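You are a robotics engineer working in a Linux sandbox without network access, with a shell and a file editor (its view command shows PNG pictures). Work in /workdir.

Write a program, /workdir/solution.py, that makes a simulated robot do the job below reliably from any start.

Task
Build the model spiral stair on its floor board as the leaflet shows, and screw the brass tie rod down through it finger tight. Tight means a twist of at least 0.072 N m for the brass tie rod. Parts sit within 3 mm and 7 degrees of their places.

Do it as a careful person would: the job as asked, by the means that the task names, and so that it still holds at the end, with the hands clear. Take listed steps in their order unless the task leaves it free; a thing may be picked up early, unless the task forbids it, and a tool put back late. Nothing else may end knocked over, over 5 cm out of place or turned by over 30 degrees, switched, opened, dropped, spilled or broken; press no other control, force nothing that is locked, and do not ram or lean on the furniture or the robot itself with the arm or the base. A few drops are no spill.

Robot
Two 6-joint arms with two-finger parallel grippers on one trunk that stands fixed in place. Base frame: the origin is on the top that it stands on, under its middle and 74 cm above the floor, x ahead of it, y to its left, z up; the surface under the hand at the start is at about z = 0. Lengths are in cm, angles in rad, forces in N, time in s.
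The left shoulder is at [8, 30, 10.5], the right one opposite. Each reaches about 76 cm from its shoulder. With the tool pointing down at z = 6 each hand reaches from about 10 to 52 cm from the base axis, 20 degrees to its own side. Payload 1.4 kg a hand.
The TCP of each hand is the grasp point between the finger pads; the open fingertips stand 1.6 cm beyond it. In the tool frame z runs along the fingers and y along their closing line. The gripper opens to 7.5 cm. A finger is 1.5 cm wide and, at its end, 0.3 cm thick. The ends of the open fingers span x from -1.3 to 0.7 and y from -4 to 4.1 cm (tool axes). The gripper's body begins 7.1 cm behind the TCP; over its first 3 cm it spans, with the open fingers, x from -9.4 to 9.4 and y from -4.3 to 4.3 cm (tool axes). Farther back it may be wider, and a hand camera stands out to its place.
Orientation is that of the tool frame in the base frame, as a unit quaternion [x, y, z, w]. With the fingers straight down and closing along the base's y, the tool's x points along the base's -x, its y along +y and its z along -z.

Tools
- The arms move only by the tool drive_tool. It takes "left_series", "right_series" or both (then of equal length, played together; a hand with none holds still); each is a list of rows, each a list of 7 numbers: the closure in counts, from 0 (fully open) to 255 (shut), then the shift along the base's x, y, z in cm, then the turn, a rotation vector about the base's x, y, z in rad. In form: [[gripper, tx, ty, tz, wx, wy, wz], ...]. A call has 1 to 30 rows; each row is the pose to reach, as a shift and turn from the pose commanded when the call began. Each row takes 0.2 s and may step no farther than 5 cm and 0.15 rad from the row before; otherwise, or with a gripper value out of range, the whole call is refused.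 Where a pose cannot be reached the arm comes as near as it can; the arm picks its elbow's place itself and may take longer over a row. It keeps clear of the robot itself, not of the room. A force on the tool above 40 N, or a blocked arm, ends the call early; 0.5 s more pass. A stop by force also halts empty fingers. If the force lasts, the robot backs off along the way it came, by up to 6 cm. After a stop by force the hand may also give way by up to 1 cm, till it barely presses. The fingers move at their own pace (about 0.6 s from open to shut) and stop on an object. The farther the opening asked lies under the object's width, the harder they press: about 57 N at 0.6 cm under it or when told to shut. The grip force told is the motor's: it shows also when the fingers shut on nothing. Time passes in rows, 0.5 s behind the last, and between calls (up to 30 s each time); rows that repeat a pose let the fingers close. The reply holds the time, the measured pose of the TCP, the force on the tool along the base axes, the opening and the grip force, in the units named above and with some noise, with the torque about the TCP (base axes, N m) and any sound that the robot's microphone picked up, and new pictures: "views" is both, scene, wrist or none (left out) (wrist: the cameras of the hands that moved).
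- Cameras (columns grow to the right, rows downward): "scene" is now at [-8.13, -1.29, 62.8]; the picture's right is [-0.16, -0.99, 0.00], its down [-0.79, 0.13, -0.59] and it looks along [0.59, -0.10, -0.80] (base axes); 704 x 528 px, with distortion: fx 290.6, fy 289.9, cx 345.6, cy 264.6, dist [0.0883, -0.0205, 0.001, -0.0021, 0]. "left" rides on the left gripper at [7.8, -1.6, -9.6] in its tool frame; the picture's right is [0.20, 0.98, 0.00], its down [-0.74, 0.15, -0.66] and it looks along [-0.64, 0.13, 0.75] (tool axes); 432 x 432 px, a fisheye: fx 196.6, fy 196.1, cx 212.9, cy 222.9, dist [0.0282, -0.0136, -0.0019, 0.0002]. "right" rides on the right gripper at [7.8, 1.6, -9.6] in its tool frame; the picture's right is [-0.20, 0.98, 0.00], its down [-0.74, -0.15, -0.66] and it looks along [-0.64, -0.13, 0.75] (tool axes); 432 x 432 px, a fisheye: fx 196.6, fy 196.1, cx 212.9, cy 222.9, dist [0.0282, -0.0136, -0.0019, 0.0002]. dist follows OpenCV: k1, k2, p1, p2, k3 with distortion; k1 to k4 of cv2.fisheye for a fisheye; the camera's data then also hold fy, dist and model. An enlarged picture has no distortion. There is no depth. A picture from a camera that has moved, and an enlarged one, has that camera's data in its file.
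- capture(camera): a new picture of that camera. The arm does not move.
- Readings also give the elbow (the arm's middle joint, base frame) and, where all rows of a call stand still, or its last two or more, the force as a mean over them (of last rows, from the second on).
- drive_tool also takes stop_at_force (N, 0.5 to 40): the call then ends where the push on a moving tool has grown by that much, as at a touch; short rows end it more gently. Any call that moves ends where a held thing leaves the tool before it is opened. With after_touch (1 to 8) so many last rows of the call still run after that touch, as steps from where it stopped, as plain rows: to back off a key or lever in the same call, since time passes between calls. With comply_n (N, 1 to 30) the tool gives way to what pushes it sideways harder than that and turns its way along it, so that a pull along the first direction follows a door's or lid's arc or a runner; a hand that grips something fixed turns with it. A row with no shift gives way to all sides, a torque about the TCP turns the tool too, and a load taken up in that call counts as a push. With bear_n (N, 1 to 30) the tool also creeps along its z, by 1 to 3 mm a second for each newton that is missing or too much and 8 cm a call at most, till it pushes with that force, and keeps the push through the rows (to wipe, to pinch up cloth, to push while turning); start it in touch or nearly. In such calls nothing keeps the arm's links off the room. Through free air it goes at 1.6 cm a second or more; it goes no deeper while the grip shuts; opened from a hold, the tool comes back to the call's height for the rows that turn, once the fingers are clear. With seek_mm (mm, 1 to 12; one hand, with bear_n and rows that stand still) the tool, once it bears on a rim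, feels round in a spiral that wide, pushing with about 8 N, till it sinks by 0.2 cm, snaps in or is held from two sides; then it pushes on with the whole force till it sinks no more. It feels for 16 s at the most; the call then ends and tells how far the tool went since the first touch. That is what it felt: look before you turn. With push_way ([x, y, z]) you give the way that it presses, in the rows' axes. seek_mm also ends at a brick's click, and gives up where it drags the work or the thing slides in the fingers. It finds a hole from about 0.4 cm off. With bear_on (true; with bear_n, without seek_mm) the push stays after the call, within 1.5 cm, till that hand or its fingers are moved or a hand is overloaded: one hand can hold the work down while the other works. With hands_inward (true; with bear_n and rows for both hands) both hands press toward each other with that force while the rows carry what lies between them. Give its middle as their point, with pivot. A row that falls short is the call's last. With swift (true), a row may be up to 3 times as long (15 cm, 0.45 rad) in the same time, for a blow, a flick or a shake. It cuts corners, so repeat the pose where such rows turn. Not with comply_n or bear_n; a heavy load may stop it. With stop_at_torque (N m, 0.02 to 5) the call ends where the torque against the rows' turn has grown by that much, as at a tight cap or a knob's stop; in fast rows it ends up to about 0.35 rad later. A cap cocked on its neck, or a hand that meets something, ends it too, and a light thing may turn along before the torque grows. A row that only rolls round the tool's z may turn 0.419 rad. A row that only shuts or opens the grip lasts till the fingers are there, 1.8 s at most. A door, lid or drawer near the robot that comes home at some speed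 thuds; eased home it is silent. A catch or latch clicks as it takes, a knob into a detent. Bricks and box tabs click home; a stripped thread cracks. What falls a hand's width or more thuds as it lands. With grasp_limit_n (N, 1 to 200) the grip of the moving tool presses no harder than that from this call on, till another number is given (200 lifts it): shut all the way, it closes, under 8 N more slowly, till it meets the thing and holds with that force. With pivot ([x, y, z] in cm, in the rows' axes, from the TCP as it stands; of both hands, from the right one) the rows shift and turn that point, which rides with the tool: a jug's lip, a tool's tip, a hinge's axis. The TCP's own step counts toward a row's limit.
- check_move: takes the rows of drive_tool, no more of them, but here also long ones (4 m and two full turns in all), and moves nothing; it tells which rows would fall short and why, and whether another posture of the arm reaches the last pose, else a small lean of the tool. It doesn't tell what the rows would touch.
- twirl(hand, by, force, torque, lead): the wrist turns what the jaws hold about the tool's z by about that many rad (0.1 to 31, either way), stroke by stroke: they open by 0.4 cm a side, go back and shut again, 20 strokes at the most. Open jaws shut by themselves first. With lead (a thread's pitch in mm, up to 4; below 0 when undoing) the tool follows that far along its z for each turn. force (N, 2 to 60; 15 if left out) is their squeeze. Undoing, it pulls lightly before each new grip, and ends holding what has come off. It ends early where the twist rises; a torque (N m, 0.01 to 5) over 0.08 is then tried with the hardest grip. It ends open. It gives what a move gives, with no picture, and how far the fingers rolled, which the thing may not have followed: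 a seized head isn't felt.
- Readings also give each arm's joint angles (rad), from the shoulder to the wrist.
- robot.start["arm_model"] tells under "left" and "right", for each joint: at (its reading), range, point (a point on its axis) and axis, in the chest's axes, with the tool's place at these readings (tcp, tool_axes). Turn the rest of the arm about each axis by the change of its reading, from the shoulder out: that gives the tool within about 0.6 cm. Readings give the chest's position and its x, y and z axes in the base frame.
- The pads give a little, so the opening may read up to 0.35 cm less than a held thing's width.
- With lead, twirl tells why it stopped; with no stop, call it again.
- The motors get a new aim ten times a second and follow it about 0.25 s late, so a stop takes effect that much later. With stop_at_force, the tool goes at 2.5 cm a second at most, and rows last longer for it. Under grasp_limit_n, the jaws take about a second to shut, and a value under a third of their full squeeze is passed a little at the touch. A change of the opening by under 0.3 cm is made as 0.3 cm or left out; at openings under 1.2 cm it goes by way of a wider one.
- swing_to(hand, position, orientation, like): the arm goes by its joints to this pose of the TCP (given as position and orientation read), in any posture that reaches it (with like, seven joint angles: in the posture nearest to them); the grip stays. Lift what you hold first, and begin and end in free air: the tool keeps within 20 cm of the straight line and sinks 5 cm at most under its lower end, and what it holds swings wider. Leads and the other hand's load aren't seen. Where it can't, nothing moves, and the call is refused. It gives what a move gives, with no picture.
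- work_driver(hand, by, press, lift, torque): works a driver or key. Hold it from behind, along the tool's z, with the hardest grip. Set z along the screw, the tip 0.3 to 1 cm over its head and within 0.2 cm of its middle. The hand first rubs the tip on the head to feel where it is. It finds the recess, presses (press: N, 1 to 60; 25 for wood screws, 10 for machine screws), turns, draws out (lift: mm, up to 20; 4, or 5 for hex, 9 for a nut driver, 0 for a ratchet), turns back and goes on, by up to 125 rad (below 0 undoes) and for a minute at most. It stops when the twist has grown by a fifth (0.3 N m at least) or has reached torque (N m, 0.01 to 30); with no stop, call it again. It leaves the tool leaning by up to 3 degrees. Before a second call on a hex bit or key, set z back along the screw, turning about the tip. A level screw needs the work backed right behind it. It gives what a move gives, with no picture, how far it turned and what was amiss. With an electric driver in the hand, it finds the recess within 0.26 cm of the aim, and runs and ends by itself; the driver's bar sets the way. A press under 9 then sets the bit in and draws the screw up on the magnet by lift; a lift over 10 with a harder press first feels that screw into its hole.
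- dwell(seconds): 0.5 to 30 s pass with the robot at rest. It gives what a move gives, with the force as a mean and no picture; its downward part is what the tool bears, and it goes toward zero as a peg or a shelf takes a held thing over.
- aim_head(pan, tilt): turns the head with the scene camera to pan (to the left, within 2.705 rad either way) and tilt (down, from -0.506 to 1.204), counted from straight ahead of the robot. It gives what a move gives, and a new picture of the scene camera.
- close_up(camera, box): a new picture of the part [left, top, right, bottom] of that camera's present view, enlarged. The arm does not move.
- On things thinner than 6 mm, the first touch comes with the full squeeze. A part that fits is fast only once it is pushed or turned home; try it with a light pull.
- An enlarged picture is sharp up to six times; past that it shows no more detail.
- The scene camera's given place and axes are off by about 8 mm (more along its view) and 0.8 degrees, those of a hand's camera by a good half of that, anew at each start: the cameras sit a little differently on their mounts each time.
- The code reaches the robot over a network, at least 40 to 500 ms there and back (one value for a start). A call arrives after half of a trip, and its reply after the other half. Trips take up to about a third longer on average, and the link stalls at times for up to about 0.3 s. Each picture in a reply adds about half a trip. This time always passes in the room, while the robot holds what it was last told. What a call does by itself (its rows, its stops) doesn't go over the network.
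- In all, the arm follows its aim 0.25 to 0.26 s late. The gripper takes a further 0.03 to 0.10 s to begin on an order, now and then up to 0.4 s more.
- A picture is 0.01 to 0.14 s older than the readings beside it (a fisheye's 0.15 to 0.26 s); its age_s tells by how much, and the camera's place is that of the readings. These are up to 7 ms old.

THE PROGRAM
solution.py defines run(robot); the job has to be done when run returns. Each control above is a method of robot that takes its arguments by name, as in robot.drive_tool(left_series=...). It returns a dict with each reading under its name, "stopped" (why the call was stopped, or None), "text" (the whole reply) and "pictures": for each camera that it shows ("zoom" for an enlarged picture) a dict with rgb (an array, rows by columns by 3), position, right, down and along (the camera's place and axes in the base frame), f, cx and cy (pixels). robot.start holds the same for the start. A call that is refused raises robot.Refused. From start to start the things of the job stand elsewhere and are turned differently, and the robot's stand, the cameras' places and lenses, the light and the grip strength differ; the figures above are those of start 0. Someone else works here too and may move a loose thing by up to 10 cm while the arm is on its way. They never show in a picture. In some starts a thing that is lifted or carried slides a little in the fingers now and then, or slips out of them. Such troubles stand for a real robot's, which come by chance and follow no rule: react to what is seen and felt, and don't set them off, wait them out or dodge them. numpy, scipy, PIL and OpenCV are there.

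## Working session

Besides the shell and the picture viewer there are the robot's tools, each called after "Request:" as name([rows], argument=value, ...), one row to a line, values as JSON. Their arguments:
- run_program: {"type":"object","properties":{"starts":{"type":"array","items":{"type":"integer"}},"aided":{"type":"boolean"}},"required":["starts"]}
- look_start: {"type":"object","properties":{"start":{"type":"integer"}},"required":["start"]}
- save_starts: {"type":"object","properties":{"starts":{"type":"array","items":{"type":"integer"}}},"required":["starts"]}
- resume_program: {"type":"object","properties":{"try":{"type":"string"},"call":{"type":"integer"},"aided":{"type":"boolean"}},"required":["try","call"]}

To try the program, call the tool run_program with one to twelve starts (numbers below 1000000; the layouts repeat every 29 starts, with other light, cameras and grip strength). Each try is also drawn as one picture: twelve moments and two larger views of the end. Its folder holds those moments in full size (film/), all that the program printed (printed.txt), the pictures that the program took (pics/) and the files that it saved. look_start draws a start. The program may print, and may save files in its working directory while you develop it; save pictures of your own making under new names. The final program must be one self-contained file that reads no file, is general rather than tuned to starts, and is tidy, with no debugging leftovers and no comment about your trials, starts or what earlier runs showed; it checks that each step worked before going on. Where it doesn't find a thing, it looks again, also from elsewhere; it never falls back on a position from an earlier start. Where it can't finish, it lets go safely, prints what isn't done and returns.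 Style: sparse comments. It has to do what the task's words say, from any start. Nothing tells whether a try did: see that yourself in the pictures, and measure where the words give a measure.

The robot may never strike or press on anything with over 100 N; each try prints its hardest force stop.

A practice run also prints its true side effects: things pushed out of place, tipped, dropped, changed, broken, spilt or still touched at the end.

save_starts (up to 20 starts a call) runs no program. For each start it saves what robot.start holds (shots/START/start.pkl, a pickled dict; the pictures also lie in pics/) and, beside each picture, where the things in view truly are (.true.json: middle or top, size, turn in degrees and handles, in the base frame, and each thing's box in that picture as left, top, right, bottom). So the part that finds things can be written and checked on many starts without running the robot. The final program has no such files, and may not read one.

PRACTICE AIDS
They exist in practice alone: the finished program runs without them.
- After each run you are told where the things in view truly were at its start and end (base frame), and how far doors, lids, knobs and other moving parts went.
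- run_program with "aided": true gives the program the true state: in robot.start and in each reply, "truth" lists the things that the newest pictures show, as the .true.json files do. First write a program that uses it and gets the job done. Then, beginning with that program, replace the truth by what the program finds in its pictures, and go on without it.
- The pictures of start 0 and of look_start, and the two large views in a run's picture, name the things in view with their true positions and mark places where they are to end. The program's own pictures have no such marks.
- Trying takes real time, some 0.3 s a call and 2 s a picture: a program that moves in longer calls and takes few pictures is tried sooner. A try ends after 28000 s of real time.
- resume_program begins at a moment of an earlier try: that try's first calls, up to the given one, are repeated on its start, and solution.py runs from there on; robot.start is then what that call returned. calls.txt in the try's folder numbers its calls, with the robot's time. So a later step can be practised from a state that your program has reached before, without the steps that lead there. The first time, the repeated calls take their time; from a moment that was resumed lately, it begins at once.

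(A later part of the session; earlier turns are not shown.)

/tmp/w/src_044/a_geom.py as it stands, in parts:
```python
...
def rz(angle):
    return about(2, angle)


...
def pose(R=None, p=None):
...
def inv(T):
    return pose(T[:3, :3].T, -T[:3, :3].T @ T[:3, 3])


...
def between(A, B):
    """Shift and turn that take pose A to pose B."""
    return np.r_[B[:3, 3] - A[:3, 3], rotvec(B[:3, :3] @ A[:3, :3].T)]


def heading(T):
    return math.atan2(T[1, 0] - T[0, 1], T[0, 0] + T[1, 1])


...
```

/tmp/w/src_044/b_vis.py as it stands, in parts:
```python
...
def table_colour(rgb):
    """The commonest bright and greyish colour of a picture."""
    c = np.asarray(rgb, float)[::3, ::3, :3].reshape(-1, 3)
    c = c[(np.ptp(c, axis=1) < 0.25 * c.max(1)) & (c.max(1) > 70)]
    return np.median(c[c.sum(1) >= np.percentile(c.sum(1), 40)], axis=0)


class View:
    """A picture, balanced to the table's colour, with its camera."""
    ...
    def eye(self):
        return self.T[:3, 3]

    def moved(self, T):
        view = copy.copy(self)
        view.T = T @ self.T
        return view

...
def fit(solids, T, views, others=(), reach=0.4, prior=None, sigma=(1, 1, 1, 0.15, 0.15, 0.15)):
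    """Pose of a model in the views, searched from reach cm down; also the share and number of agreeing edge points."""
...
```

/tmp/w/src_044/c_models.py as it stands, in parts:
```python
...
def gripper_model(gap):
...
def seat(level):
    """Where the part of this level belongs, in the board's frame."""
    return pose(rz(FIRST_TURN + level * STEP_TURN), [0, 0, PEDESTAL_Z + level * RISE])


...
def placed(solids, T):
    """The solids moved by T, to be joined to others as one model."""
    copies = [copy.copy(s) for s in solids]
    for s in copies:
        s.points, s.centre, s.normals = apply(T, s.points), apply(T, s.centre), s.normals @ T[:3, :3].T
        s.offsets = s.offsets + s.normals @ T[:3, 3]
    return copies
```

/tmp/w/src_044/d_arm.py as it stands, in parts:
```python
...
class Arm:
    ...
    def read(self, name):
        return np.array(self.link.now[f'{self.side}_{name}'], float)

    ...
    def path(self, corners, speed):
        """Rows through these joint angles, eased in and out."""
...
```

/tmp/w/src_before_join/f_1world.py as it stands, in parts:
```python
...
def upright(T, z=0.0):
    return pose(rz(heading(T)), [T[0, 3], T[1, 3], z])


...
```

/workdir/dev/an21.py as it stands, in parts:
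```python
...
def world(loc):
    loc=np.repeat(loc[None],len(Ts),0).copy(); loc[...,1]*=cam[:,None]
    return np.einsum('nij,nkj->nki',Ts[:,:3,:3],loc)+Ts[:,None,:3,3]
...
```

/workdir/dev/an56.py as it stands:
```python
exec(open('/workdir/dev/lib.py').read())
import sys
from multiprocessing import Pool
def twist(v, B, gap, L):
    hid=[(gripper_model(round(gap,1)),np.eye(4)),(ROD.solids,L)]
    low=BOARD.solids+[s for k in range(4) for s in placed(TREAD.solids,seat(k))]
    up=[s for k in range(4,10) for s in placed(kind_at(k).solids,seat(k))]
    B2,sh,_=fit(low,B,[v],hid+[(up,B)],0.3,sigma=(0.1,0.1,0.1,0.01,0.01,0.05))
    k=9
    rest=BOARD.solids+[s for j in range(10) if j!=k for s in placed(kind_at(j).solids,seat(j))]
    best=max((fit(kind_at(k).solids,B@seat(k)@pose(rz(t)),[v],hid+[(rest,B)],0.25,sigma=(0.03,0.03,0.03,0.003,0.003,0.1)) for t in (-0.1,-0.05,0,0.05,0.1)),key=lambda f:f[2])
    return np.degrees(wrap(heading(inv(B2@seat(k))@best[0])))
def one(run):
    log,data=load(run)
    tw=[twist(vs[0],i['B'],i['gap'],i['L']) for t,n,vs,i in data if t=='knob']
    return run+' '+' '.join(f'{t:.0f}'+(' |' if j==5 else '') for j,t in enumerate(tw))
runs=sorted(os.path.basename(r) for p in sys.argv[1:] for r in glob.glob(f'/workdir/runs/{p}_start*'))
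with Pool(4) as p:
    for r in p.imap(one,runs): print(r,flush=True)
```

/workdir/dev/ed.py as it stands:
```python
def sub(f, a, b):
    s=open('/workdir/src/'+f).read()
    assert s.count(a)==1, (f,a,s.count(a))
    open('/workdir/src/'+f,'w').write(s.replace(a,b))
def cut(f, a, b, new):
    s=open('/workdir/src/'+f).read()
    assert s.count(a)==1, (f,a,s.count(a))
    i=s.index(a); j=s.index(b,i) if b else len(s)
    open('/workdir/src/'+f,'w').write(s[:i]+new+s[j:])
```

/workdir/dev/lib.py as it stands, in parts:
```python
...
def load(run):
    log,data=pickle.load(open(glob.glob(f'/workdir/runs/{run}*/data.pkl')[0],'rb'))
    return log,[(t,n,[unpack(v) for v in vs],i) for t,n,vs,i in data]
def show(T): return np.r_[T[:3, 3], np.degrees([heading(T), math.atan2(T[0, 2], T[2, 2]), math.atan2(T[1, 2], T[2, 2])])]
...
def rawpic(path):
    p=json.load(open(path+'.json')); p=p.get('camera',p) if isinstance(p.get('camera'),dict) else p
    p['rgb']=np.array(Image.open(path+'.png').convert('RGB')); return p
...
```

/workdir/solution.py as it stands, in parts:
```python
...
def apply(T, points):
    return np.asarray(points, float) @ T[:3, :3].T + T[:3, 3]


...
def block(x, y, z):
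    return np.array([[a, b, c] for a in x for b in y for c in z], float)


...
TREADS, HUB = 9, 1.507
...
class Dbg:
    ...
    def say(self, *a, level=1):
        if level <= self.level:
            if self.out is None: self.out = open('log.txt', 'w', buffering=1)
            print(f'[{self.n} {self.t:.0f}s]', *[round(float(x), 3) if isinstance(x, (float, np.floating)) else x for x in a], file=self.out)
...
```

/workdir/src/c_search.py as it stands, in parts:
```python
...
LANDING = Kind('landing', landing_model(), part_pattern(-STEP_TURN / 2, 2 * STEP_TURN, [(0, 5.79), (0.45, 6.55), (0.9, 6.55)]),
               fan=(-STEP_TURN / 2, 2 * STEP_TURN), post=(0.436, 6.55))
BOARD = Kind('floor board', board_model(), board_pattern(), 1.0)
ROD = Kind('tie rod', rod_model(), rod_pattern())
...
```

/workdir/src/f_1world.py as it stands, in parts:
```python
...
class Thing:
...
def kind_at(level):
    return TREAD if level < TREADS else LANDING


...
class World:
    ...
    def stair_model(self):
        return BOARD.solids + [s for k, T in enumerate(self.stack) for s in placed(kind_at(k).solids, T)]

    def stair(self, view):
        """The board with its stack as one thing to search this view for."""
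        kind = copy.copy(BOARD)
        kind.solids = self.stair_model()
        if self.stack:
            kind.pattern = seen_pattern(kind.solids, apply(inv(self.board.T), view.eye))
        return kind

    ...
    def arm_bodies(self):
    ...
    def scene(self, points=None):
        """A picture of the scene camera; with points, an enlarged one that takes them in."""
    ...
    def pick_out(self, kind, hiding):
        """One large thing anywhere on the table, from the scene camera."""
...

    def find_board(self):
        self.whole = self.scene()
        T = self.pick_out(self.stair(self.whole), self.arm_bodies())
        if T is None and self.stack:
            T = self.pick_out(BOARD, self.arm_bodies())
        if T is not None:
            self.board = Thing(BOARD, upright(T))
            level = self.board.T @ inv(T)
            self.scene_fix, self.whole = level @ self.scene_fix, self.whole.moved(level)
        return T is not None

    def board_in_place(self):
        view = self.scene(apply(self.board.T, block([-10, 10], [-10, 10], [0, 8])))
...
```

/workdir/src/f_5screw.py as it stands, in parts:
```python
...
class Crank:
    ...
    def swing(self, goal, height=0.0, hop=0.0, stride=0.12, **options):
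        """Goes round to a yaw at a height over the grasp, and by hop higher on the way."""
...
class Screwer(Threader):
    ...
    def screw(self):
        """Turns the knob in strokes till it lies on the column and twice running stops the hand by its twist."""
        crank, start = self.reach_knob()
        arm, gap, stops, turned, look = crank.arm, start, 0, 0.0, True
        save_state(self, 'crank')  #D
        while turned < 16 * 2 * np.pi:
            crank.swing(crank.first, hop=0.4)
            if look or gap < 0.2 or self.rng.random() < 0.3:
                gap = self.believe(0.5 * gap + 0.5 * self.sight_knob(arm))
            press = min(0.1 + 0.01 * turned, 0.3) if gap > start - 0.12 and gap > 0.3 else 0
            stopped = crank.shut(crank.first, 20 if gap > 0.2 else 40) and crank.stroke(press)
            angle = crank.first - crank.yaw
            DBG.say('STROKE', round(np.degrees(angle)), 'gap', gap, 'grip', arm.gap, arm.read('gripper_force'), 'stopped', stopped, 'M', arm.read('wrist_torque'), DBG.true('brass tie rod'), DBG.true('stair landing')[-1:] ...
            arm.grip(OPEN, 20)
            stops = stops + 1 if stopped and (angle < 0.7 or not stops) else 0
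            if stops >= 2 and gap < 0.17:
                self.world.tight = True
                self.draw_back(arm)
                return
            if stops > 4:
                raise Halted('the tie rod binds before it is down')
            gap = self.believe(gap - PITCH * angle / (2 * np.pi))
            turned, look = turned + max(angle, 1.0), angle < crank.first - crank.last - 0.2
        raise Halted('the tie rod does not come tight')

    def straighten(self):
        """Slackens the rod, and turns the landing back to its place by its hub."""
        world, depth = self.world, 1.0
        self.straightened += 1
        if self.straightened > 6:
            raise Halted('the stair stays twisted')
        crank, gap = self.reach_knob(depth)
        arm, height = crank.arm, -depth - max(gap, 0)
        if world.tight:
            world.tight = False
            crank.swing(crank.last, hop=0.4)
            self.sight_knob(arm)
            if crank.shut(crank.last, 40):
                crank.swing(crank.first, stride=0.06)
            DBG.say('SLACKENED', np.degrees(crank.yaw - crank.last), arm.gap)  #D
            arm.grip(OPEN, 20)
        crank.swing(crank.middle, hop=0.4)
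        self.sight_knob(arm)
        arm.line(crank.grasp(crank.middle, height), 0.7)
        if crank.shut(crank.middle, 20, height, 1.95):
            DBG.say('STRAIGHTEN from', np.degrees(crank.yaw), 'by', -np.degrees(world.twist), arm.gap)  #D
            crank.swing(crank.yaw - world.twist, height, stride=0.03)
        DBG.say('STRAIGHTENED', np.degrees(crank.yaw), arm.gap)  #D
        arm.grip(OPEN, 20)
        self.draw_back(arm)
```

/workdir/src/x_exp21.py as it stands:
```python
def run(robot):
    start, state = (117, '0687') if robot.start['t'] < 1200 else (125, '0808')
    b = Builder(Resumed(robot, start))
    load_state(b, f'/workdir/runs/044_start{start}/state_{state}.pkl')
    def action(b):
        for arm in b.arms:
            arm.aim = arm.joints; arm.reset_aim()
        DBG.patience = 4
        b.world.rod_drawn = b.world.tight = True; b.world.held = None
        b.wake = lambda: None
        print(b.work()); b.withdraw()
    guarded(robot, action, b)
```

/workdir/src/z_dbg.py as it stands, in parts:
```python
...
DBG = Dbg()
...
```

```bash
cd /workdir && grep -vE "pulse|settle|detect|route" runs/046_start117/log.txt | cut -c1-190
```

```text
[7 1052s] floor board [34.7   3.17 -0.18 -6.24 -0.37  0.04] 1.613
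[8 1052s] stack level 9 [ 0.64 -0.15  0.   -0.1   0.07  6.42] 0.879 472
[9 1052s]    watch [34.74  3.13 16.6  59.11 -0.84  0.31] 0.653 650
[9 1052s] rod in column [-0.01  0.03  2.4  -0.   -0.    0.01] 0.872 43
[9 1052s] parts []
[9 1052s] turn plan -1.473 right 0.7 [100.  10.]
[13 1061s] sight knob [ 0.01 -0.01  0.05] in hand [ 0.62 -0.33  5.87] 0.691 0.869 innov [-0.2   2.79 -0.43 -0.15  0.02  1.62]
[16 1065s] sight knob [ 0.   -0.    0.06] in hand [0.39 0.17 1.99] 0.658 0.738 innov [ 1.56 -1.36 -0.05 -0.27  0.34  0.02]
[19 1068s] sight knob [-0.    0.    0.05] in hand [ 0.63 -0.22  1.96] 0.717 0.749 innov [ 0.99  0.88 -0.27  0.09  0.3   1.28]
[22 1072s] sight knob [ 0.   -0.01  0.09] in hand [ 0.38 -0.09  1.76] 0.684 0.814 innov [ 0.68  0.77 -0.28 -0.52  0.71  1.93]
[25 1075s] sight knob [ 0.02 -0.01  0.03] in hand [0.61 0.1  2.02] 0.664 0.747 innov [ 0.2  -0.81 -0.48  0.16 -0.5   0.5 ]
[28 1079s] sight knob [0.02 0.01 0.06] in hand [0.79 0.26 2.17] 0.68 0.826 innov [ 0.82 -0.05  0.25  0.1  -0.15  2.44]
[31 1084s] sight knob [-0.    0.    0.06] in hand [ 0.09 -0.1   1.54] 0.732 0.713 innov [ 0.34  0.04 -0.27  0.04 -0.04  0.36]
[33 1092s] SLACKENED 89.818 1.45
[37 1096s] sight knob [ 0.01 -0.01  0.05] in hand [-0.24 -0.13  1.21] 0.632 0.808 innov [-0.49 -0.2  -0.55 -0.1  -0.15 -0.67]
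[42 1104s] STRAIGHTEN from 55.396 by -6.423 1.9
[43 1106s] STRAIGHTENED 49.351 1.9
[50 1116s] floor board [ 34.44   3.1   -0.05 -10.06   1.54   0.26] 1.489
[51 1116s] stack level 9 [-0.7  -0.2  -0.   -0.09 -0.11  5.05] 0.872 518
[52 1116s]    watch [34.41  3.09 16.6  56.29 -0.57 -0.13] 0.636 652
[52 1116s] rod in column [-0.01  0.    2.29 -0.   -0.    0.  ] 0.941 46
[52 1116s] parts []
[52 1116s] STATE 0052
[52 1116s] turn plan -2.222 right 0.7 [100.   0.]
[56 1125s] sight knob [-0.01  0.01  0.05] in hand [ 0.   -0.31  5.99] 0.706 0.831 innov [-3.1  -0.59  0.76  0.17 -0.69 -1.65]
[59 1129s] sight knob [-0.01 -0.    0.04] in hand [0.21 0.05 1.96] 0.72 0.797 innov [ 0.34 -0.81 -0.2   0.58 -0.72  0.39]
[62 1133s] sight knob [0.01 0.   0.06] in hand [ 0.08 -0.16  2.28] 0.804 0.784 innov [-3.01  0.29 -0.59 -0.08 -0.92 -1.75]
[65 1137s] sight knob [ 0.   -0.    0.07] in hand [ 0.18 -0.01  1.89] 0.707 0.796 innov [-0.25 -0.48 -1.21 -0.05 -0.27 -0.17]
[68 1140s] sight knob [-0.02  0.01  0.05] in hand [0.62 0.25 2.11] 0.72 0.744 innov [ 1.32 -1.31  0.57 -0.62  0.14 -0.7 ]
[71 1144s] sight knob [0.02 0.   0.05] in hand [ 0.62 -0.05  2.07] 0.809 0.773 innov [-2.41 -0.24 -0.17 -0.07 -0.15 -1.79]
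[71 1144s] STATE crank
[74 1147s] sight knob [0.02 0.   0.05] in hand [-0.26 -0.1   1.44] 0.801 0.748 innov [ 0.59 -0.31  0.06  0.23  0.07 -0.03]
[79 1158s] STOPPED stopped in row 9 (right hand): the torque grew by the amount asked; the commanded pose is now the measured one
[80 1158s] STROKE 39 gap 0.049 grip 1.45 36.9 stopped True M [-0.06  0.05 -0.03] [] [] []
[84 1162s] sight knob [0.02 0.   0.05] in hand [-0.05  0.05  1.48] 0.793 0.648 innov [ 0.32 -0.81 -0.09 -0.01 -0.02 -0.53]
[87 1173s] STOPPED stopped in row 16 (right hand): the torque grew by the amount asked; the commanded pose is now the measured one
[88 1174s] STROKE 74 gap 0.045 grip 1.45 29.9 stopped True M [ 0.09 -0.01  0.03] [] [] []
[92 1179s] sight knob [0.01 0.   0.05] in hand [0.11 0.18 1.49] 0.781 0.797 innov [ 0.38 -0.03  0.4  -0.   -0.04  0.09]
[95 1183s] STOPPED stopped in row 3 (right hand): the torque grew by the amount asked; the commanded pose is now the measured one
[96 1184s] STROKE 3 gap 0.039 grip 1.45 38.3 stopped True M [-0.08  0.1   0.02] [] [] []
[100 1186s] sight knob [0.02 0.   0.05] in hand [0.18 0.01 1.54] 0.787 0.821 innov [-0.06 -0.05  0.09 -0.11 -0.    0.22]
[102 1190s] STOPPED stopped in row 4 (right hand): the torque grew by the amount asked; the commanded pose is now the measured one
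[103 1191s] STROKE 12 gap 0.043 grip 1.45 34.2 stopped True M [-0.03  0.05  0.02] [] [] []
[111 1202s] floor board [34.47  3.17 -0.01 -8.69 -0.29 -0.04] 1.382
[112 1202s] stack level 9 [-0.45 -0.15 -0.   -0.08 -0.12  3.98] 0.871 512
[113 1202s]    watch [34.47  3.17 16.6  56.52 -0.34 -0.11] 0.644 658
[113 1202s] rod in column [-0.01  0.01  2.28 -0.   -0.    0.01] 0.948 47
[113 1202s] parts []
[113 1202s] STATE 0113
[113 1202s] STATE 0113
```

View /workdir/runs/046_start117/film.png

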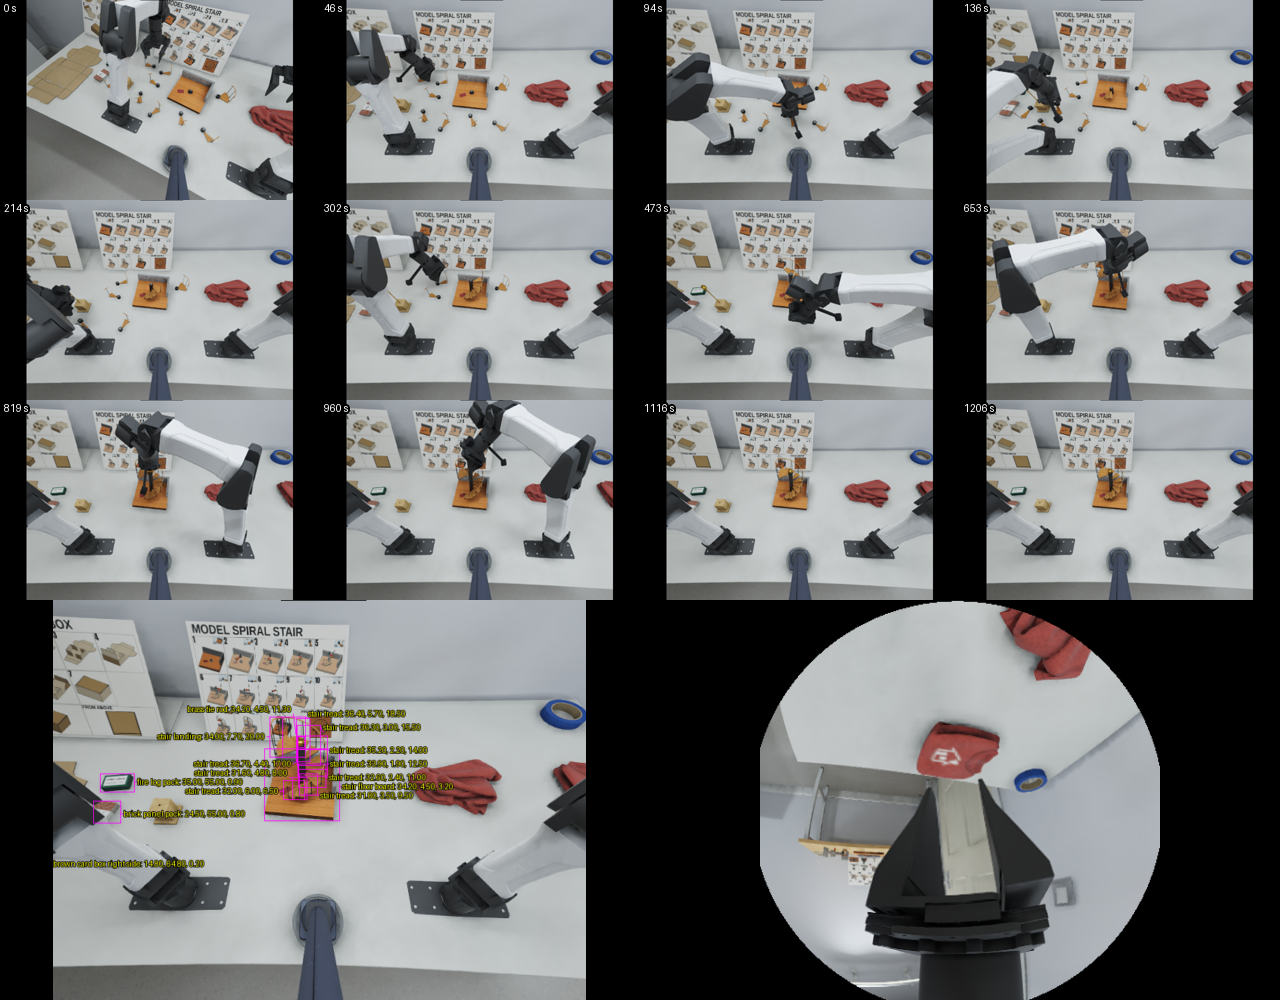

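```bash
cd /workdir && for d in runs/03[3-9]_* runs/04*; do if grep -q STROKE $d/log.txt 2>/dev/null; then echo -n "$(basename $d): "; grep STROKE $d/log.txt | awk '{printf "%s%s ", $4, ($11=="True"?"*("substr($6,1,4)")":"")}' | sed -E 's/(9[0-9] |10[0-9] )+/. /g'; echo; fi; done
```

```text
034_start15: . 89 89 . 89 . 89 . 89 . 89 . 41*(0.02) 10*(0.02) 
034_start18: . 51*(-0.0) 5*(-0.0) 
036_start12: . 45*(-0.0) 14*(-0.1) 
036_start36: . 59*(0.04) 3*(0.03) 
036_start41: . 15*(0.03) 7*(0.04) 
036_start43: . 14*(0.07) 3*(0.06) 
036_start45: 80 80 80 80 80 80 80 80 80 80 80 80 80 80 80 80 80 80 80 80 80 80 80 79 80 79 80 37*(0.04) 7*(0.05) 
036_start46: . 89 89 . 89 89 . 89 . 89 . 89 10*(0.02) 14*(0.02) 
037_start19: . 40*(0.03) 12*(0.03) 
037_start20: . 18*(-0.0) 11*(-0.0) 
037_start21: . 89 24*(0.03) 4*(0.03) 
037_start22: . 84*(0.02) 4*(0.02) 
037_start24: . 91*(0.02) 3*(0.01) 
037_start25: . 97*(0.03) 9*(0.01) 
037_start27: . 28*(0.00) 4*(0.00) 
037_start28: . 15*(0.04) 4*(0.04) 
040_start27: . 96*(0.02) 3*(0.01) 
041_start100: 89 . 89 . 89 89 . 89 . 89 89 . 89 89 89 89 . 89 89 89 89 89*(0.04) 3*(0.03) 
041_start101: . 10*(0.02) 6*(0.02) 
041_start102: . 89 . 89 89 89 . 89 . 89 89 89 . 72*(0.03) 11*(0.02) 
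041_start103: . 40*(0.02) 12*(0.02) 
041_start104: . 32*(0.03) 5*(0.03) 
041_start106: 89 . 89 . 89 . 89 . 89 . 89 . 89 . 89 89 . 89 . 34*(0.04) 5*(0.04) 
041_start107: . 43*(0.03) 9*(0.02) 
041_start108: . 15*(0.02) 15*(0.03) 
041_start109: . 23*(0.01) 4*(0.01) 
041_start23: . 5*(0.05) 34*(0.09) 
041_start26: . 25*(0.00) 5*(-0.0) 
043_start105: . 0 . 21*(-0.0) 13*(-0.0) 
044_start116: . 55*(0.04) 4*(0.05) 
044_start117: . 11*(0.03) 4*(0.03) 
044_start118: . 5*(0.05) 6*(0.05) 
044_start119: . 49*(0.05) 10*(0.05) 
044_start120: . 91*(0.04) 20*(0.03) 
044_start121: 80 80 80 80 80 80 80 80 80 80 80 80 80 80 80 80 80 80 80 80 80 80 80 80 80 80 80 80 11*(0.01) 13*(0.02) 
044_start122: . 2*(-0.0) 0 2*(-0.0) 2*(-0.0) 
044_start124: . 9*(0.01) 14*(0.01) 
044_start125: . 39*(0.01) 14*(0.00) 
044_start126: . 89 . 89 . 89 . 89 17*(0.04) 4*(0.03) 
044_start127: . 89 . 89 . 74*(0.03) 14*(0.03) 
046_start117: 39*(0.04) 74*(0.04) 3*(0.03) 12*(0.04) 
```

```bash
cd /workdir && cat > dev/an62.py <<'E'
exec(open('/workdir/dev/lib.py').read())
import re
DBG.level=0
for run in sys.argv[1:]:
    d='/workdir/runs/'+run+'/'
    lines=open(d+'log.txt').read().split('\n')
    boards=[]
    for i,l in enumerate(lines):
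        m=re.match(r'\[(\d+) \d+s\] floor board \[(.*)\] ',l)
        if m:
            lv=[re.match(r'.*stack level (\d) \[(.*)\] (\S+) (\d+)',x) for x in lines[i+1:i+5]]
            lv=[x for x in lv if x]
            boards.append((int(m[1]),np.array(m[2].split(),float),lv[-1] if lv else None))
    ps=sorted((f[:-5] for f in os.listdir(d+'pics') if f.endswith('.json')),key=lambda s:int(s.split('_')[0]))
    pairs=[(a,b) for a,b in zip(ps,ps[1:]) if a.endswith('scene') and b.endswith('zoom') and int(b.split('_')[0])==int(a.split('_')[0])+1]
    w0=table_colour(rawpic(glob.glob('/workdir/runs/04[14]_'+run.split('_')[1])[0]+'/pics/000_scene')['rgb'])
    if len(pairs)!=len(boards): print(run,'mismatch',len(pairs),len(boards)); continue
    for (n,b,lv),(s,z) in zip(boards,pairs):
        if lv is None or float(lv[3])<0.5: continue
        k=int(lv[1])+1
        v=View(rawpic(d+'pics/'+z),w0)
        stack=[s for j in range(k) for s in placed(kind_at(j).solids,seat(j))]
        T0=pose(rz(math.radians(b[3])),[b[0],b[1],0])
        T0=max((fit(BOARD.solids+stack,pose(None,[dx,dy,0])@T0,[v],[],1.0) for dx in(-1,0,1) for dy in (-1,0,1)),key=lambda f:f[2])[0]
        out=[]
        for tw in (0,0.09,-0.09):
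            T,sh,ag=fit(BOARD.solids,T0@pose(rz(tw)),[v],[(stack,T0)],1.0,sigma=(1,1,0.5,0.03,0.03,0.2))
            top=fit(kind_at(k-1).solids,T@seat(k-1),[v],[],0.4,sigma=(1,1,1e-3,.003,.003,.1))
            out.append(f'{show(T)} {sh:.2f} {ag} top {(between(T@seat(k-1),top[0])*U)[[0,1,5]]} {top[1]:.2f}')
        print(run,n,'stack',k,'logged',b[3],'whole',show(T0)); [print('      ',o) for o in out]
E
python3 dev/an62.py 046_start117 044_start119 044_start120 044_start125 043_start105 041_start105 2>&1 | head -70
```

```text
046_start117 7 stack 10 logged -6.24 whole [34.76  3.19  0.49 -6.27 -0.65 -0.22]
       [34.55  3.14  0.76 -6.35 -0.16 -0.1 ] 0.96 885 top [-0.78 -0.22  6.55] 0.84
       [34.55  3.15  0.76 -6.35 -0.16 -0.1 ] 0.96 883 top [-0.78 -0.22  6.55] 0.84
       [34.55  3.15  0.76 -6.35 -0.16 -0.1 ] 0.96 883 top [-0.78 -0.22  6.55] 0.84
046_start117 50 stack 10 logged -10.06 whole [34.71  3.18  0.56 -6.44 -0.62 -0.1 ]
       [34.55  3.14  0.77 -6.34 -0.15 -0.09] 0.96 895 top [-0.63 -0.34  1.35] 0.83
       [34.55  3.14  0.77 -6.34 -0.15 -0.09] 0.96 895 top [-0.63 -0.33  1.35] 0.83
       [34.55  3.14  0.77 -6.34 -0.15 -0.09] 0.96 895 top [-0.63 -0.33  1.35] 0.83
046_start117 111 stack 10 logged -8.69 whole [34.69  3.25  0.55 -5.99 -0.61 -0.13]
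       [34.55  3.21  0.74 -5.92 -0.18 -0.05] 0.97 911 top [-0.59 -0.53  1.23] 0.84
       [34.55  3.21  0.73 -5.92 -0.18 -0.05] 0.97 912 top [-0.58 -0.53  1.23] 0.84
       [34.55  3.21  0.73 -5.92 -0.18 -0.05] 0.97 911 top [-0.58 -0.53  1.24] 0.84
044_start119 138 stack 2 logged 1.1 whole [35.29 -8.    0.96  1.01 -0.28 -0.33]
       [35.24 -7.98  1.03  1.02 -0.14 -0.38] 0.98 1151 top [-0.85 -0.25 -0.46] 0.64
       [35.24 -7.98  1.03  1.02 -0.14 -0.38] 0.98 1151 top [-0.85 -0.25 -0.46] 0.64
       [35.23 -7.98  1.05  0.88 -0.12 -0.15] 0.96 1129 top [-0.91 -0.43 -0.27] 0.66
044_start120 295 stack 7 logged 0.3 whole [31.44 11.37  0.56  0.36 -0.49  0.37]
       [31.26 11.34  0.78  0.27  0.16  0.24] 0.92 1059 top [-1.85 -0.01  0.79] 0.80
       [31.28 11.34  0.77  0.22  0.09  0.33] 0.91 1044 top [-1.74 -0.23  0.78] 0.80
       [31.27 11.34  0.78  0.25  0.13  0.28] 0.93 1064 top [-1.79 -0.12  0.81] 0.79
044_start120 358 stack 8 logged 0.12 whole [31.45 11.38  0.54  0.28 -0.42  0.28]
       [31.29 11.35  0.75  0.21  0.05  0.34] 0.89 1009 top [-1.42 -0.48  0.14] 0.90
       [31.29 11.35  0.76  0.23  0.08  0.29] 0.90 1017 top [-1.49 -0.32  0.12] 0.91
       [31.29 11.35  0.75  0.21  0.05  0.34] 0.89 1009 top [-1.43 -0.46  0.14] 0.90
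044_start125 327 stack 6 logged 2.33 whole [ 30.37 -10.14   0.6    2.3    0.24   1.21]
       [ 30.29 -10.11   0.71   2.28   0.61   1.02] 0.99 1063 top [-0.96  0.47  0.48] 0.72
       [ 30.29 -10.11   0.71   2.28   0.61   1.03] 0.99 1063 top [-0.96  0.47  0.48] 0.72
       [ 30.29 -10.11   0.71   2.28   0.61   1.03] 0.99 1063 top [-0.96  0.47  0.48] 0.72
044_start125 496 stack 9 logged 2.24 whole [ 30.41 -10.15   0.55   2.31   0.2    1.21]
       [ 30.29 -10.12   0.7    2.28   0.6    1.03] 0.97 989 top [-0.88  0.41 -0.33] 0.84
       [ 30.29 -10.12   0.7    2.28   0.6    1.03] 0.97 990 top [-0.88  0.42 -0.34] 0.84
       [ 30.29 -10.12   0.7    2.28   0.6    1.03] 0.97 989 top [-0.88  0.41 -0.33] 0.84
043_start105 8 stack 10 logged 6.96 whole [29.69 16.6  -0.1   6.97  0.03  1.14]
       [29.62 16.55  0.12  6.98 -0.2   0.88] 0.84 810 top [-0.12  0.19  0.4 ] 0.93
       [29.62 16.55  0.12  6.98 -0.2   0.88] 0.84 809 top [-0.12  0.19  0.39] 0.93
       [29.62 16.55  0.12  6.98 -0.2   0.88] 0.84 807 top [-0.11  0.19  0.4 ] 0.93
041_start105 428 stack 10 logged 6.95 whole [29.69 16.61 -0.08  6.97 -0.04  1.11]
       [29.62 16.55  0.12  6.98 -0.2   0.89] 0.84 807 top [-0.11  0.17  0.39] 0.93
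       [29.62 16.55  0.12  6.98 -0.2   0.88] 0.83 804 top [-0.12  0.17  0.39] 0.93
       [29.62 16.55  0.11  6.98 -0.2   0.89] 0.84 807 top [-0.1   0.16  0.4 ] 0.93
041_start105 440 stack 10 logged 6.86 whole [29.69 16.6  -0.08  6.97 -0.05  1.12]
       [29.62 16.55  0.12  6.98 -0.19  0.87] 0.83 797 top [-0.14  0.22  0.4 ] 0.92
       [29.62 16.55  0.12  6.98 -0.19  0.87] 0.83 796 top [-0.15  0.23  0.4 ] 0.92
       [29.62 16.55  0.12  6.98 -0.19  0.87] 0.83 797 top [-0.14  0.22  0.4 ] 0.92
041_start105 452 stack 10 logged 6.83 whole [29.69 16.61 -0.08  6.99 -0.03  1.11]
       [29.62 16.55  0.12  6.98 -0.2   0.88] 0.85 797 top [-0.14  0.17  0.4 ] 0.93
       [29.62 16.55  0.12  6.98 -0.2   0.88] 0.85 794 top [-0.15  0.17  0.4 ] 0.93
       [29.62 16.55  0.12  6.98 -0.2   0.88] 0.85 799 top [-0.14  0.17  0.4 ] 0.93
041_start105 464 stack 10 logged 6.81 whole [29.69 16.6  -0.09  6.98  0.    1.13]
       [29.62 16.55  0.12  6.98 -0.19  0.88] 0.83 801 top [-0.14  0.22  0.4 ] 0.92
       [29.62 16.55  0.12  6.98 -0.19  0.87] 0.83 801 top [-0.14  0.22  0.4 ] 0.92
       [29.62 16.55  0.12  6.98 -0.19  0.88] 0.83 802 top [-0.14  0.22  0.4 ] 0.92
041_start105 476 stack 10 logged 6.81 whole [29.7  16.6  -0.07  6.97 -0.12  1.08]
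       [29.62 16.55  0.12  6.98 -0.2   0.89] 0.83 802 top [-0.12  0.18  0.4 ] 0.93
       [29.62 16.55  0.12  6.98 -0.19  0.88] 0.83 800 top [-0.13  0.19  0.4 ] 0.93
       [29.62 16.55  0.12  6.98 -0.2   0.89] 0.83 799 top [-0.11  0.17  0.4 ] 0.93
041_start105 488 stack 10 logged 6.81 whole [29.69 16.6  -0.07  6.97 -0.1   1.1 ]
       [29.61 16.55  0.12  6.98 -0.19  0.88] 0.83 803 top [-0.15  0.19  0.4 ] 0.92
       [29.61 16.55  0.12  6.98 -0.19  0.88] 0.83 803 top [-0.15  0.19  0.4 ] 0.92
       [29.61 16.55  0.12  6.98 -0.19  0.88] 0.83 802 top [-0.15  0.19  0.4 ] 0.92
041_start105 500 stack 10 logged 6.81 whole [29.69 16.6  -0.06  6.97 -0.11  1.09]
       [29.62 16.55  0.12  6.98 -0.2   0.88] 0.84 806 top [-0.13  0.21  0.4 ] 0.92
       [29.62 16.55  0.12  6.98 -0.2   0.88] 0.83 804 top [-0.13  0.21  0.4 ] 0.92
       [29.62 16.55  0.12  6.98 -0.2   0.88] 0.84 805 top [-0.13  0.21  0.4 ] 0.92
041_start105 512 stack 10 logged 6.81 whole [29.69 16.6  -0.06  6.97 -0.11  1.09]
       [29.62 16.55  0.12  6.98 -0.19  0.88] 0.83 804 top [-0.13  0.19  0.4 ] 0.93
       [29.62 16.55  0.12  6.98 -0.19  0.88] 0.83 804 top [-0.13  0.19  0.4 ] 0.93
       [29.62 16.55  0.12  6.98 -0.2   0.88] 0.83 804 top [-0.13  0.19  0.4 ] 0.93
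```

```bash
cd /workdir && cat > /tmp/w/e3.py <<'E'
exec(open('/workdir/dev/ed.py').read())
cut('f_1world.py','''    def find_board(self):''','''        if T is not None:
            self.board = Thing(BOARD, upright(T))''','''    def find_board(self):
        self.whole, hiding = self.scene(), self.arm_bodies()
        T = self.pick_out(self.stair(self.whole), hiding)
        if T is None and self.stack:
            T = self.pick_out(BOARD, hiding)
        if T is not None and self.stack:
            # The stack may be twisted on the board, so only the board's own edges count in the end.
            view, stack = self.scene(apply(T, block([-11, 11], [-11, 11], [0, 7]))), self.stair_model()[len(BOARD.solids):]
            alone, share, _ = fit(BOARD.solids, T, [view], hiding + [(stack, T)], 1.0, sigma=(1, 1, 0.5, 0.03, 0.03, 0.2))
            DBG.say('board alone', show(alone), share)  #D
            T = alone if share > 0.6 else T
''')
sub('f_5screw.py','stops = stops + 1 if stopped and (angle < 0.7 or not stops) else 0','stops = (stops * (angle < 0.35) + 1) * stopped')
sub('f_5screw.py','''            crank.swing(crank.yaw - world.twist, height, stride=0.03)
''','''            crank.swing(crank.yaw - world.twist, height, stride=0.03)
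            world.stack = [seat(level) for level in range(TREADS + 1)]
''')
E
python3 /tmp/w/e3.py; ./build.sh x_exp21.py; python3 dev/undef.py solution.py | grep -v "unused local"; grep -n "def find_board" -A18 src/f_1world.py
```

```text
unused globals ['os', 'run', 'standing_grasps']
unused methods []
190:    def find_board(self):
191-        self.whole, hiding = self.scene(), self.arm_bodies()
192-        T = self.pick_out(self.stair(self.whole), hiding)
193-        if T is None and self.stack:
194-            T = self.pick_out(BOARD, hiding)
195-        if T is not None and self.stack:
196-            # The stack may be twisted on the board, so only the board's own edges count in the end.
197-            view, stack = self.scene(apply(T, block([-11, 11], [-11, 11], [0, 7]))), self.stair_model()[len(BOARD.solids):]
198-            alone, share, _ = fit(BOARD.solids, T, [view], hiding + [(stack, T)], 1.0, sigma=(1, 1, 0.5, 0.03, 0.03, 0.2))
199-            DBG.say('board alone', show(alone), share)  #D
200-            T = alone if share > 0.6 else T
201-        if T is not None:
202-            self.board = Thing(BOARD, upright(T))
203-            level = self.board.T @ inv(T)
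204-            self.scene_fix, self.whole = level @ self.scene_fix, self.whole.moved(level)
205-        return T is not None
206-
207-    def board_in_place(self):
208-        view = self.scene(apply(self.board.T, block([-10, 10], [-10, 10], [0, 8])))
```

Request:
resume_program(try="044_start125", call=808)

```text
start 125: the program ran to its end; ended at 1454 s after 93 calls; force stops 0; side effects: none; picture: runs/047_start125/film.png
truly, at the start (base frame, cm): stair floor board middle [31.1, -9.3, 3.2], turned -88.0 degrees; stair tread middle [26.2, 8.7, 3.3], turned 179.0 degrees; stair tread middle [20.1, -28.9, 3.3], turned 88.0 degrees; stair tread middle [15.8, -16.3, 3.3], turned -61.0 degrees; stair tread middle [46.0, -16.9, 3.3], turned -15.0 degrees; stair tread middle [15.2, 16.3, 3.3], turned 65.0 degrees; stair tread middle [31.6, -33.6, 3.3], turned -36.0 degrees; stair tread middle [45.0, 5.5, 3.3], turned 5.0 degrees; stair tread middle [33.3, -24.8, 3.3], turned -20.0 degrees; stair tread middle [41.9, 15.7, 3.3], turned -74.0 degrees; stair landing middle [48.6, -28.1, 3.4], turned -112.0 degrees; brass tie rod middle [25.4, 19.1, 9.6], turned 90.0 degrees; fire log pack middle [35.0, 35.0, 0.9], turned -82.0 degrees; brick panel pack middle [24.5, 35.0, 0.8], turned -10.0 degrees; brown card box right lid wing middle [32.5, 45.9, 0.2], turned to 0.0 degrees (shut 90.0, open 0.0); brown card box right back ear middle [23.8, 44.8, 0.2], turned to 0.0 degrees (shut 90.0, open 0.0)
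truly, at the end (base frame, cm): stair floor board middle [30.9, -9.5, 3.2], turned -86.0 degrees; stair tread middle [28.2, -9.6, 8.0], turned -176.0 degrees; stair tread middle [28.7, -10.9, 9.5], turned -147.0 degrees; stair tread middle [29.7, -11.8, 11.0], turned -116.0 degrees; stair tread middle [28.5, -8.3, 6.5], turned 154.0 degrees; stair tread middle [33.4, -9.2, 17.0], turned 6.0 degrees; stair tread middle [32.9, -7.9, 18.5], turned 38.0 degrees; stair tread middle [33.2, -10.6, 15.5], turned -26.0 degrees; stair tread middle [32.3, -11.6, 14.0], turned -56.0 degrees; stair tread middle [31.0, -12.0, 12.5], turned -86.0 degrees; stair landing middle [30.0, -6.4, 20.0], turned 69.0 degrees; brass tie rod middle [30.9, -9.5, 11.3], turned 67.0 degrees; brown card box back wall middle [23.8, 55.0, 0.2], turned to -0.0 degrees (shut 90.0, open 0.0); brown card box middle [14.8, 55.0, 0.2], turned -90.0 degrees; red doll t-shirt middle [35.8, -57.8, 2.0], its own corners (two of the hem, then the upper outer ends) [[31.4, -55.7, 0.1], [34.6, -56.1, 0.2], [29.6, -54.8, 0.3], [38.9, -63.2, 0.1]], the middle of its top edge [36.6, -50.9, 0.2], 28% lying open; brown card box right back ear middle [23.8, 44.8, 0.2], turned to 0.0 degrees (shut 90.0, open 0.0)
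truly, parts that move: brown card box right lid wing turns from 90 (shut) to 0 (open) degrees: 0 at the start, 0 to 0 on the way, 0 at the end; brown card box right back ear turns from 90 (shut) to 0 (open) degrees: 0 at the start, 0 to 0 on the way, 0 at the end; brown card box back wall turns from 90 (shut) to 0 (open) degrees: -0 at the start, -0 to -0 on the way, -0 at the end; brown card box lid turns from 90 (shut) to 0 (open) degrees: -0 at the start, -0 to -0 on the way, -0 at the end
None
real 240 cpu 26 stack 10 tight True twist 4.9 1 []
```

```bash
cd /workdir && grep -vE "pulse|settle|detect|route" runs/047_start125/log.txt | cut -c1-190; python3 dev/an56.py 047 046
```

```text
[6 1317s] floor board [ 30.28 -10.29  -0.06   3.46  -0.04  -0.19] 1.568
[7 1317s] board alone [ 30.16 -10.27   0.12   3.33   0.34  -0.17] 0.969
[8 1317s] stack level 9 [-0.98 -0.24 -0.   -0.14 -0.09  5.51] 0.855 407
[9 1317s]    watch [ 30.06 -10.33  16.6   68.24  -0.41   0.27] 0.669 566
[9 1317s] rod in column [ 0.01  0.04  2.3  -0.    0.    0.01] 0.966 54
[9 1317s] parts []
[9 1317s] turn plan -2.755 right 0.5 [100.  10.]
[13 1327s] sight knob [ 0.01 -0.01  0.03] in hand [ 0.34 -0.33  5.95] 0.703 0.84 innov [-1.1   0.68 -2.07 -0.3   0.27  2.3 ]
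[16 1331s] sight knob [ 0.02 -0.03  0.04] in hand [0.41 0.07 1.92] 0.705 0.804 innov [-0.16 -0.19  0.   -0.19  0.24  0.57]
[19 1336s] sight knob [-0.01 -0.03  0.05] in hand [ 0.25 -0.08  2.02] 0.682 0.803 innov [-1.3   0.53 -1.42  0.29  0.31  2.41]
[22 1340s] sight knob [ 0.01 -0.02  0.04] in hand [0.37 0.06 2.03] 0.718 0.687 innov [-0.54 -0.13 -0.95 -0.33  0.26 -0.04]
[25 1343s] sight knob [ 0.03 -0.02  0.03] in hand [ 0.34 -0.1   2.18] 0.638 0.904 innov [-0.92 -0.38 -0.22  0.05 -0.02  0.31]
[28 1347s] sight knob [ 0.03 -0.    0.03] in hand [ 0.37 -0.06  2.2 ] 0.729 0.796 innov [ 0.86 -1.14 -0.48 -0.01  0.01  0.94]
[31 1353s] sight knob [-0.   -0.04  0.05] in hand [-0.02 -0.09  1.57] 0.685 0.893 innov [-0.91  0.29 -0.16  0.14 -0.19  0.9 ]
[34 1364s] SLACKENED 89.928 1.44
[38 1368s] sight knob [ 0.02 -0.02  0.05] in hand [0.08 0.12 1.44] 0.702 0.769 innov [ 0.19 -0.69 -0.47 -0.33  0.34 -0.19]
[41 1373s] STRAIGHTEN from 54.733 by -5.506 1.93
[42 1376s] STRAIGHTENED 49.362 1.93
[48 1385s] floor board [ 30.27 -10.28  -0.16   3.46  -0.34  -0.03] 1.56
[49 1385s] board alone [ 30.16 -10.27   0.     3.34   0.     0.01] 0.966
[50 1385s] stack level 9 [-0.47 -0.5  -0.   -0.14 -0.11  4.94] 0.846 404
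[51 1385s]    watch [ 30.11 -10.33  16.6   68.18   0.05   0.17] 0.739 628
[51 1385s] rod in column [0.01 0.03 2.25 0.   0.   0.01] 0.958 52
[51 1385s] parts []
[51 1385s] STATE 0051
[51 1385s] turn plan -3.677 right 0.4 [ 90. -10.]
[55 1394s] sight knob [-0.01  0.    0.02] in hand [ 0.92 -0.11  5.89] 0.648 0.861 innov [-0.97  0.96 -0.1  -0.14 -0.14 -0.2 ]
[58 1399s] sight knob [-0.01  0.01  0.03] in hand [0.36 0.07 2.03] 0.7 0.852 innov [ 0.07 -0.84  0.42  0.08 -0.05 -0.23]
[61 1403s] sight knob [0.01 0.01 0.03] in hand [ 0.31 -0.05  2.09] 0.754 0.677 innov [ 0.45  0.55 -0.76 -0.37  0.54  0.42]
[64 1407s] sight knob [-0.    0.01  0.03] in hand [ 0.4  -0.15  2.01] 0.722 0.822 innov [-0.43  0.79 -0.78 -0.21  0.16  0.56]
[67 1411s] sight knob [-0.    0.    0.03] in hand [ 0.38 -0.02  2.16] 0.717 0.865 innov [ 0.52 -0.22  0.11  0.09 -0.2   0.22]
[70 1415s] sight knob [ 0.01 -0.    0.02] in hand [ 0.46 -0.18  2.19] 0.795 0.754 innov [-1.96  0.49 -0.01  0.05 -0.12  0.58]
[70 1415s] STATE crank
[73 1418s] sight knob [-0.01  0.    0.03] in hand [-0.13  0.16  1.42] 0.778 0.83 innov [ 1.07 -1.28  0.04  0.01 -0.   -0.3 ]
[76 1429s] STOPPED stopped in row 16 (right hand): the torque grew by the amount asked; the commanded pose is now the measured one
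[77 1430s] STROKE 70 gap 0.025 grip 1.47 33.1 stopped True M [0.15 0.01 0.03] [] [] []
[81 1434s] sight knob [ 0.   -0.    0.02] in hand [ 0.12 -0.05  1.46] 0.768 0.861 innov [-0.22  0.93 -0.02 -0.06  0.07  0.03]
[83 1438s] STOPPED stopped in row 4 (right hand): the torque grew by the amount asked; the commanded pose is now the measured one
[84 1439s] STROKE 7 gap 0.018 grip 1.44 37.6 stopped True M [-0.03  0.23  0.11] [] [] []
[90 1450s] floor board [ 30.16 -10.3   -0.06   3.46  -0.43  -0.1 ] 1.489
[91 1450s] board alone [ 30.12 -10.3   -0.     3.51   0.01   0.01] 0.961
[92 1450s] stack level 9 [-1.15 -0.47 -0.   -0.12 -0.06  4.93] 0.852 395
[93 1450s]    watch [ 30.   -10.35  16.6   68.35  -0.16   0.17] 0.744 627
[93 1450s] rod in column [ 0.01  0.04  2.31 -0.    0.    0.02] 0.962 55
[93 1450s] parts []
[93 1450s] STATE 0093
[93 1450s] STATE 0093
046_start117 6 6 6 5 5 6 | 6 6 1 2 1 2 1 2 2 2 2 2
047_start125 5 5 5 5 4 5 | 5 5 5 5 5 5 5 5 5 5
```

```bash
cd /workdir && cat > dev/an63.py <<'E'
exec(open('/workdir/dev/lib.py').read())
from multiprocessing import Pool
def twist(v, B, gap, L):
    view=v.moved(inv(B))
    hiding=[(gripper_model(round(gap,1)),inv(B)),(ROD.solids,inv(B)@L)]
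    stair=BOARD.solids+[s for k in range(10) for s in placed(kind_at(k).solids,seat(k))]
    out=[]
    for solids,T,rest in ((BOARD.solids,np.eye(4),stair[len(BOARD.solids):]),(LANDING.solids,seat(9),stair[:-len(LANDING.solids)])):
        f=max((fit(solids,T@pose(rz(t)),[view],hiding+[(rest,np.eye(4))],0.3,sigma=(0.1,0.1,0.1,0.005,0.005,0.1)) for t in (-0.1,-0.05,0,0.05,0.1)),key=lambda f:f[2])
        out.append((heading(inv(T)@f[0]),f[1],f[2]))
    return f'{np.degrees(out[1][0]-out[0][0]):.1f}({out[0][1]:.1f},{out[0][2]};{out[1][1]:.1f},{out[1][2]})'
def one(run):
    log,data=load(run)
    tw=[twist(vs[0],i['B'],i['gap'],i['L']) for t,n,vs,i in [d for d in data if d[0]=='knob'][1:9]]
    return run+' '+' '.join(tw)
runs=sorted(os.path.basename(r) for p in sys.argv[1:] for r in glob.glob(f'/workdir/runs/{p}_start*'))
with Pool(2) as p:
    for r in p.imap(one,runs): print(r,flush=True)
E
python3 dev/an63.py 044 046 047
```

```text
044_start116 0.1(0.9,176;0.9,302) 0.1(1.0,220;1.0,431) 0.0(1.0,217;0.9,309) -0.1(0.9,195;0.9,201) 0.0(1.0,150;0.9,254) 0.0(1.0,148;0.9,256) 0.1(1.0,147;0.9,227) -0.0(1.0,146;0.9,237)
044_start117 -0.6(0.8,205;0.9,255) -0.6(0.9,187;1.0,402) 5.1(1.0,226;0.9,292) 4.7(0.9,173;1.0,228) 4.7(1.0,156;0.9,243) 5.4(1.0,148;0.9,252) 5.4(1.0,150;0.9,234) 7.0(1.0,147;1.0,208)
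044_start118 1.0(0.9,223;1.0,279) 0.9(1.0,346;0.9,357) 1.1(1.0,269;0.9,283) 0.7(0.9,290;1.0,205) 0.7(0.9,288;1.0,241) 0.4(0.9,287;1.0,203) 0.7(0.9,273;1.0,194) 1.6(0.9,270;1.0,181)
044_start119 -0.7(1.0,270;0.9,290) -0.6(1.0,274;0.9,370) -0.7(1.0,274;1.0,350) -0.8(0.9,224;1.0,295) -0.8(0.9,299;1.0,220) -0.7(0.9,297;1.0,216) -0.6(0.9,296;1.0,222) -0.6(0.9,298;1.0,225)
044_start120 -0.2(1.0,259;0.9,370) -0.8(1.0,260;0.9,426) -0.5(1.0,251;0.9,420) -0.6(1.0,287;1.0,395) -0.5(1.0,258;0.9,258) -0.0(1.0,258;0.9,274) 0.0(1.0,261;0.9,263) 0.1(1.0,266;1.0,259)
044_start121 0.3(0.9,195;0.9,267) 0.1(1.0,231;0.9,396) 0.2(1.0,228;0.9,310) 0.2(0.9,194;0.9,254) 0.2(1.0,185;0.9,284) 0.3(0.9,165;1.0,227) 0.2(1.0,185;0.9,227) -0.1(1.0,194;1.0,212)
044_start122 0.2(1.0,256;0.9,388) 0.1(0.9,245;0.9,376) 0.2(0.9,227;0.9,372) 0.4(1.0,275;0.9,400) 0.3(1.0,260;1.0,271) 0.0(1.0,262;0.9,289) 0.3(1.0,261;1.0,287) 0.3(1.0,260;1.0,291)
044_start123 
044_start124 0.1(0.9,213;1.0,280) 0.6(1.0,267;1.0,390) 0.7(1.0,264;1.0,294) 0.3(0.8,243;1.0,215) 0.4(0.9,188;1.0,236) 0.3(1.0,225;0.9,166) 0.6(0.9,195;1.0,182) 0.7(1.0,229;0.9,168)
044_start125 -0.1(1.0,262;1.0,267) 0.0(1.0,262;0.9,364) -0.4(1.0,256;1.0,337) -0.2(0.9,228;1.0,264) -0.3(0.9,295;0.9,215) -0.3(0.9,294;0.9,180) -0.2(0.9,295;1.0,186) 0.3(0.9,285;0.9,191)
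044_start126 0.7(0.8,205;1.0,256) 1.3(1.0,289;1.0,362) 1.5(0.9,242;1.0,243) 0.7(0.7,230;0.9,208) 0.5(0.8,275;0.9,188) -0.1(0.8,269;0.9,180) -0.0(0.8,275;0.9,182) 0.1(0.8,280;0.9,188)
044_start127 -0.7(0.8,192;0.9,294) -0.5(1.0,229;0.9,371) -0.3(1.0,234;0.9,294) -0.6(0.9,249;0.9,205) -0.6(1.0,196;0.9,219) -0.3(1.0,197;0.9,176) -0.3(0.9,178;0.9,181) -0.4(0.9,181;0.9,179)
046_start117 6.3(0.9,219;1.0,307) 6.5(0.9,199;1.0,426) 6.4(1.0,214;0.9,283) 6.5(0.9,163;1.0,263) 6.5(1.0,143;1.0,229) 6.5(0.9,190;1.0,422) 7.1(0.9,230;0.9,239) 1.1(0.9,218;1.0,270)
047_start125 5.3(1.0,230;1.0,262) 5.7(1.0,216;0.9,422) 5.5(1.0,252;1.0,335) 5.5(0.8,235;1.0,270) 5.3(0.9,186;1.0,198) 5.6(1.0,231;0.9,409) 6.3(0.9,233;1.0,240) 4.7(1.0,235;1.0,293)
```

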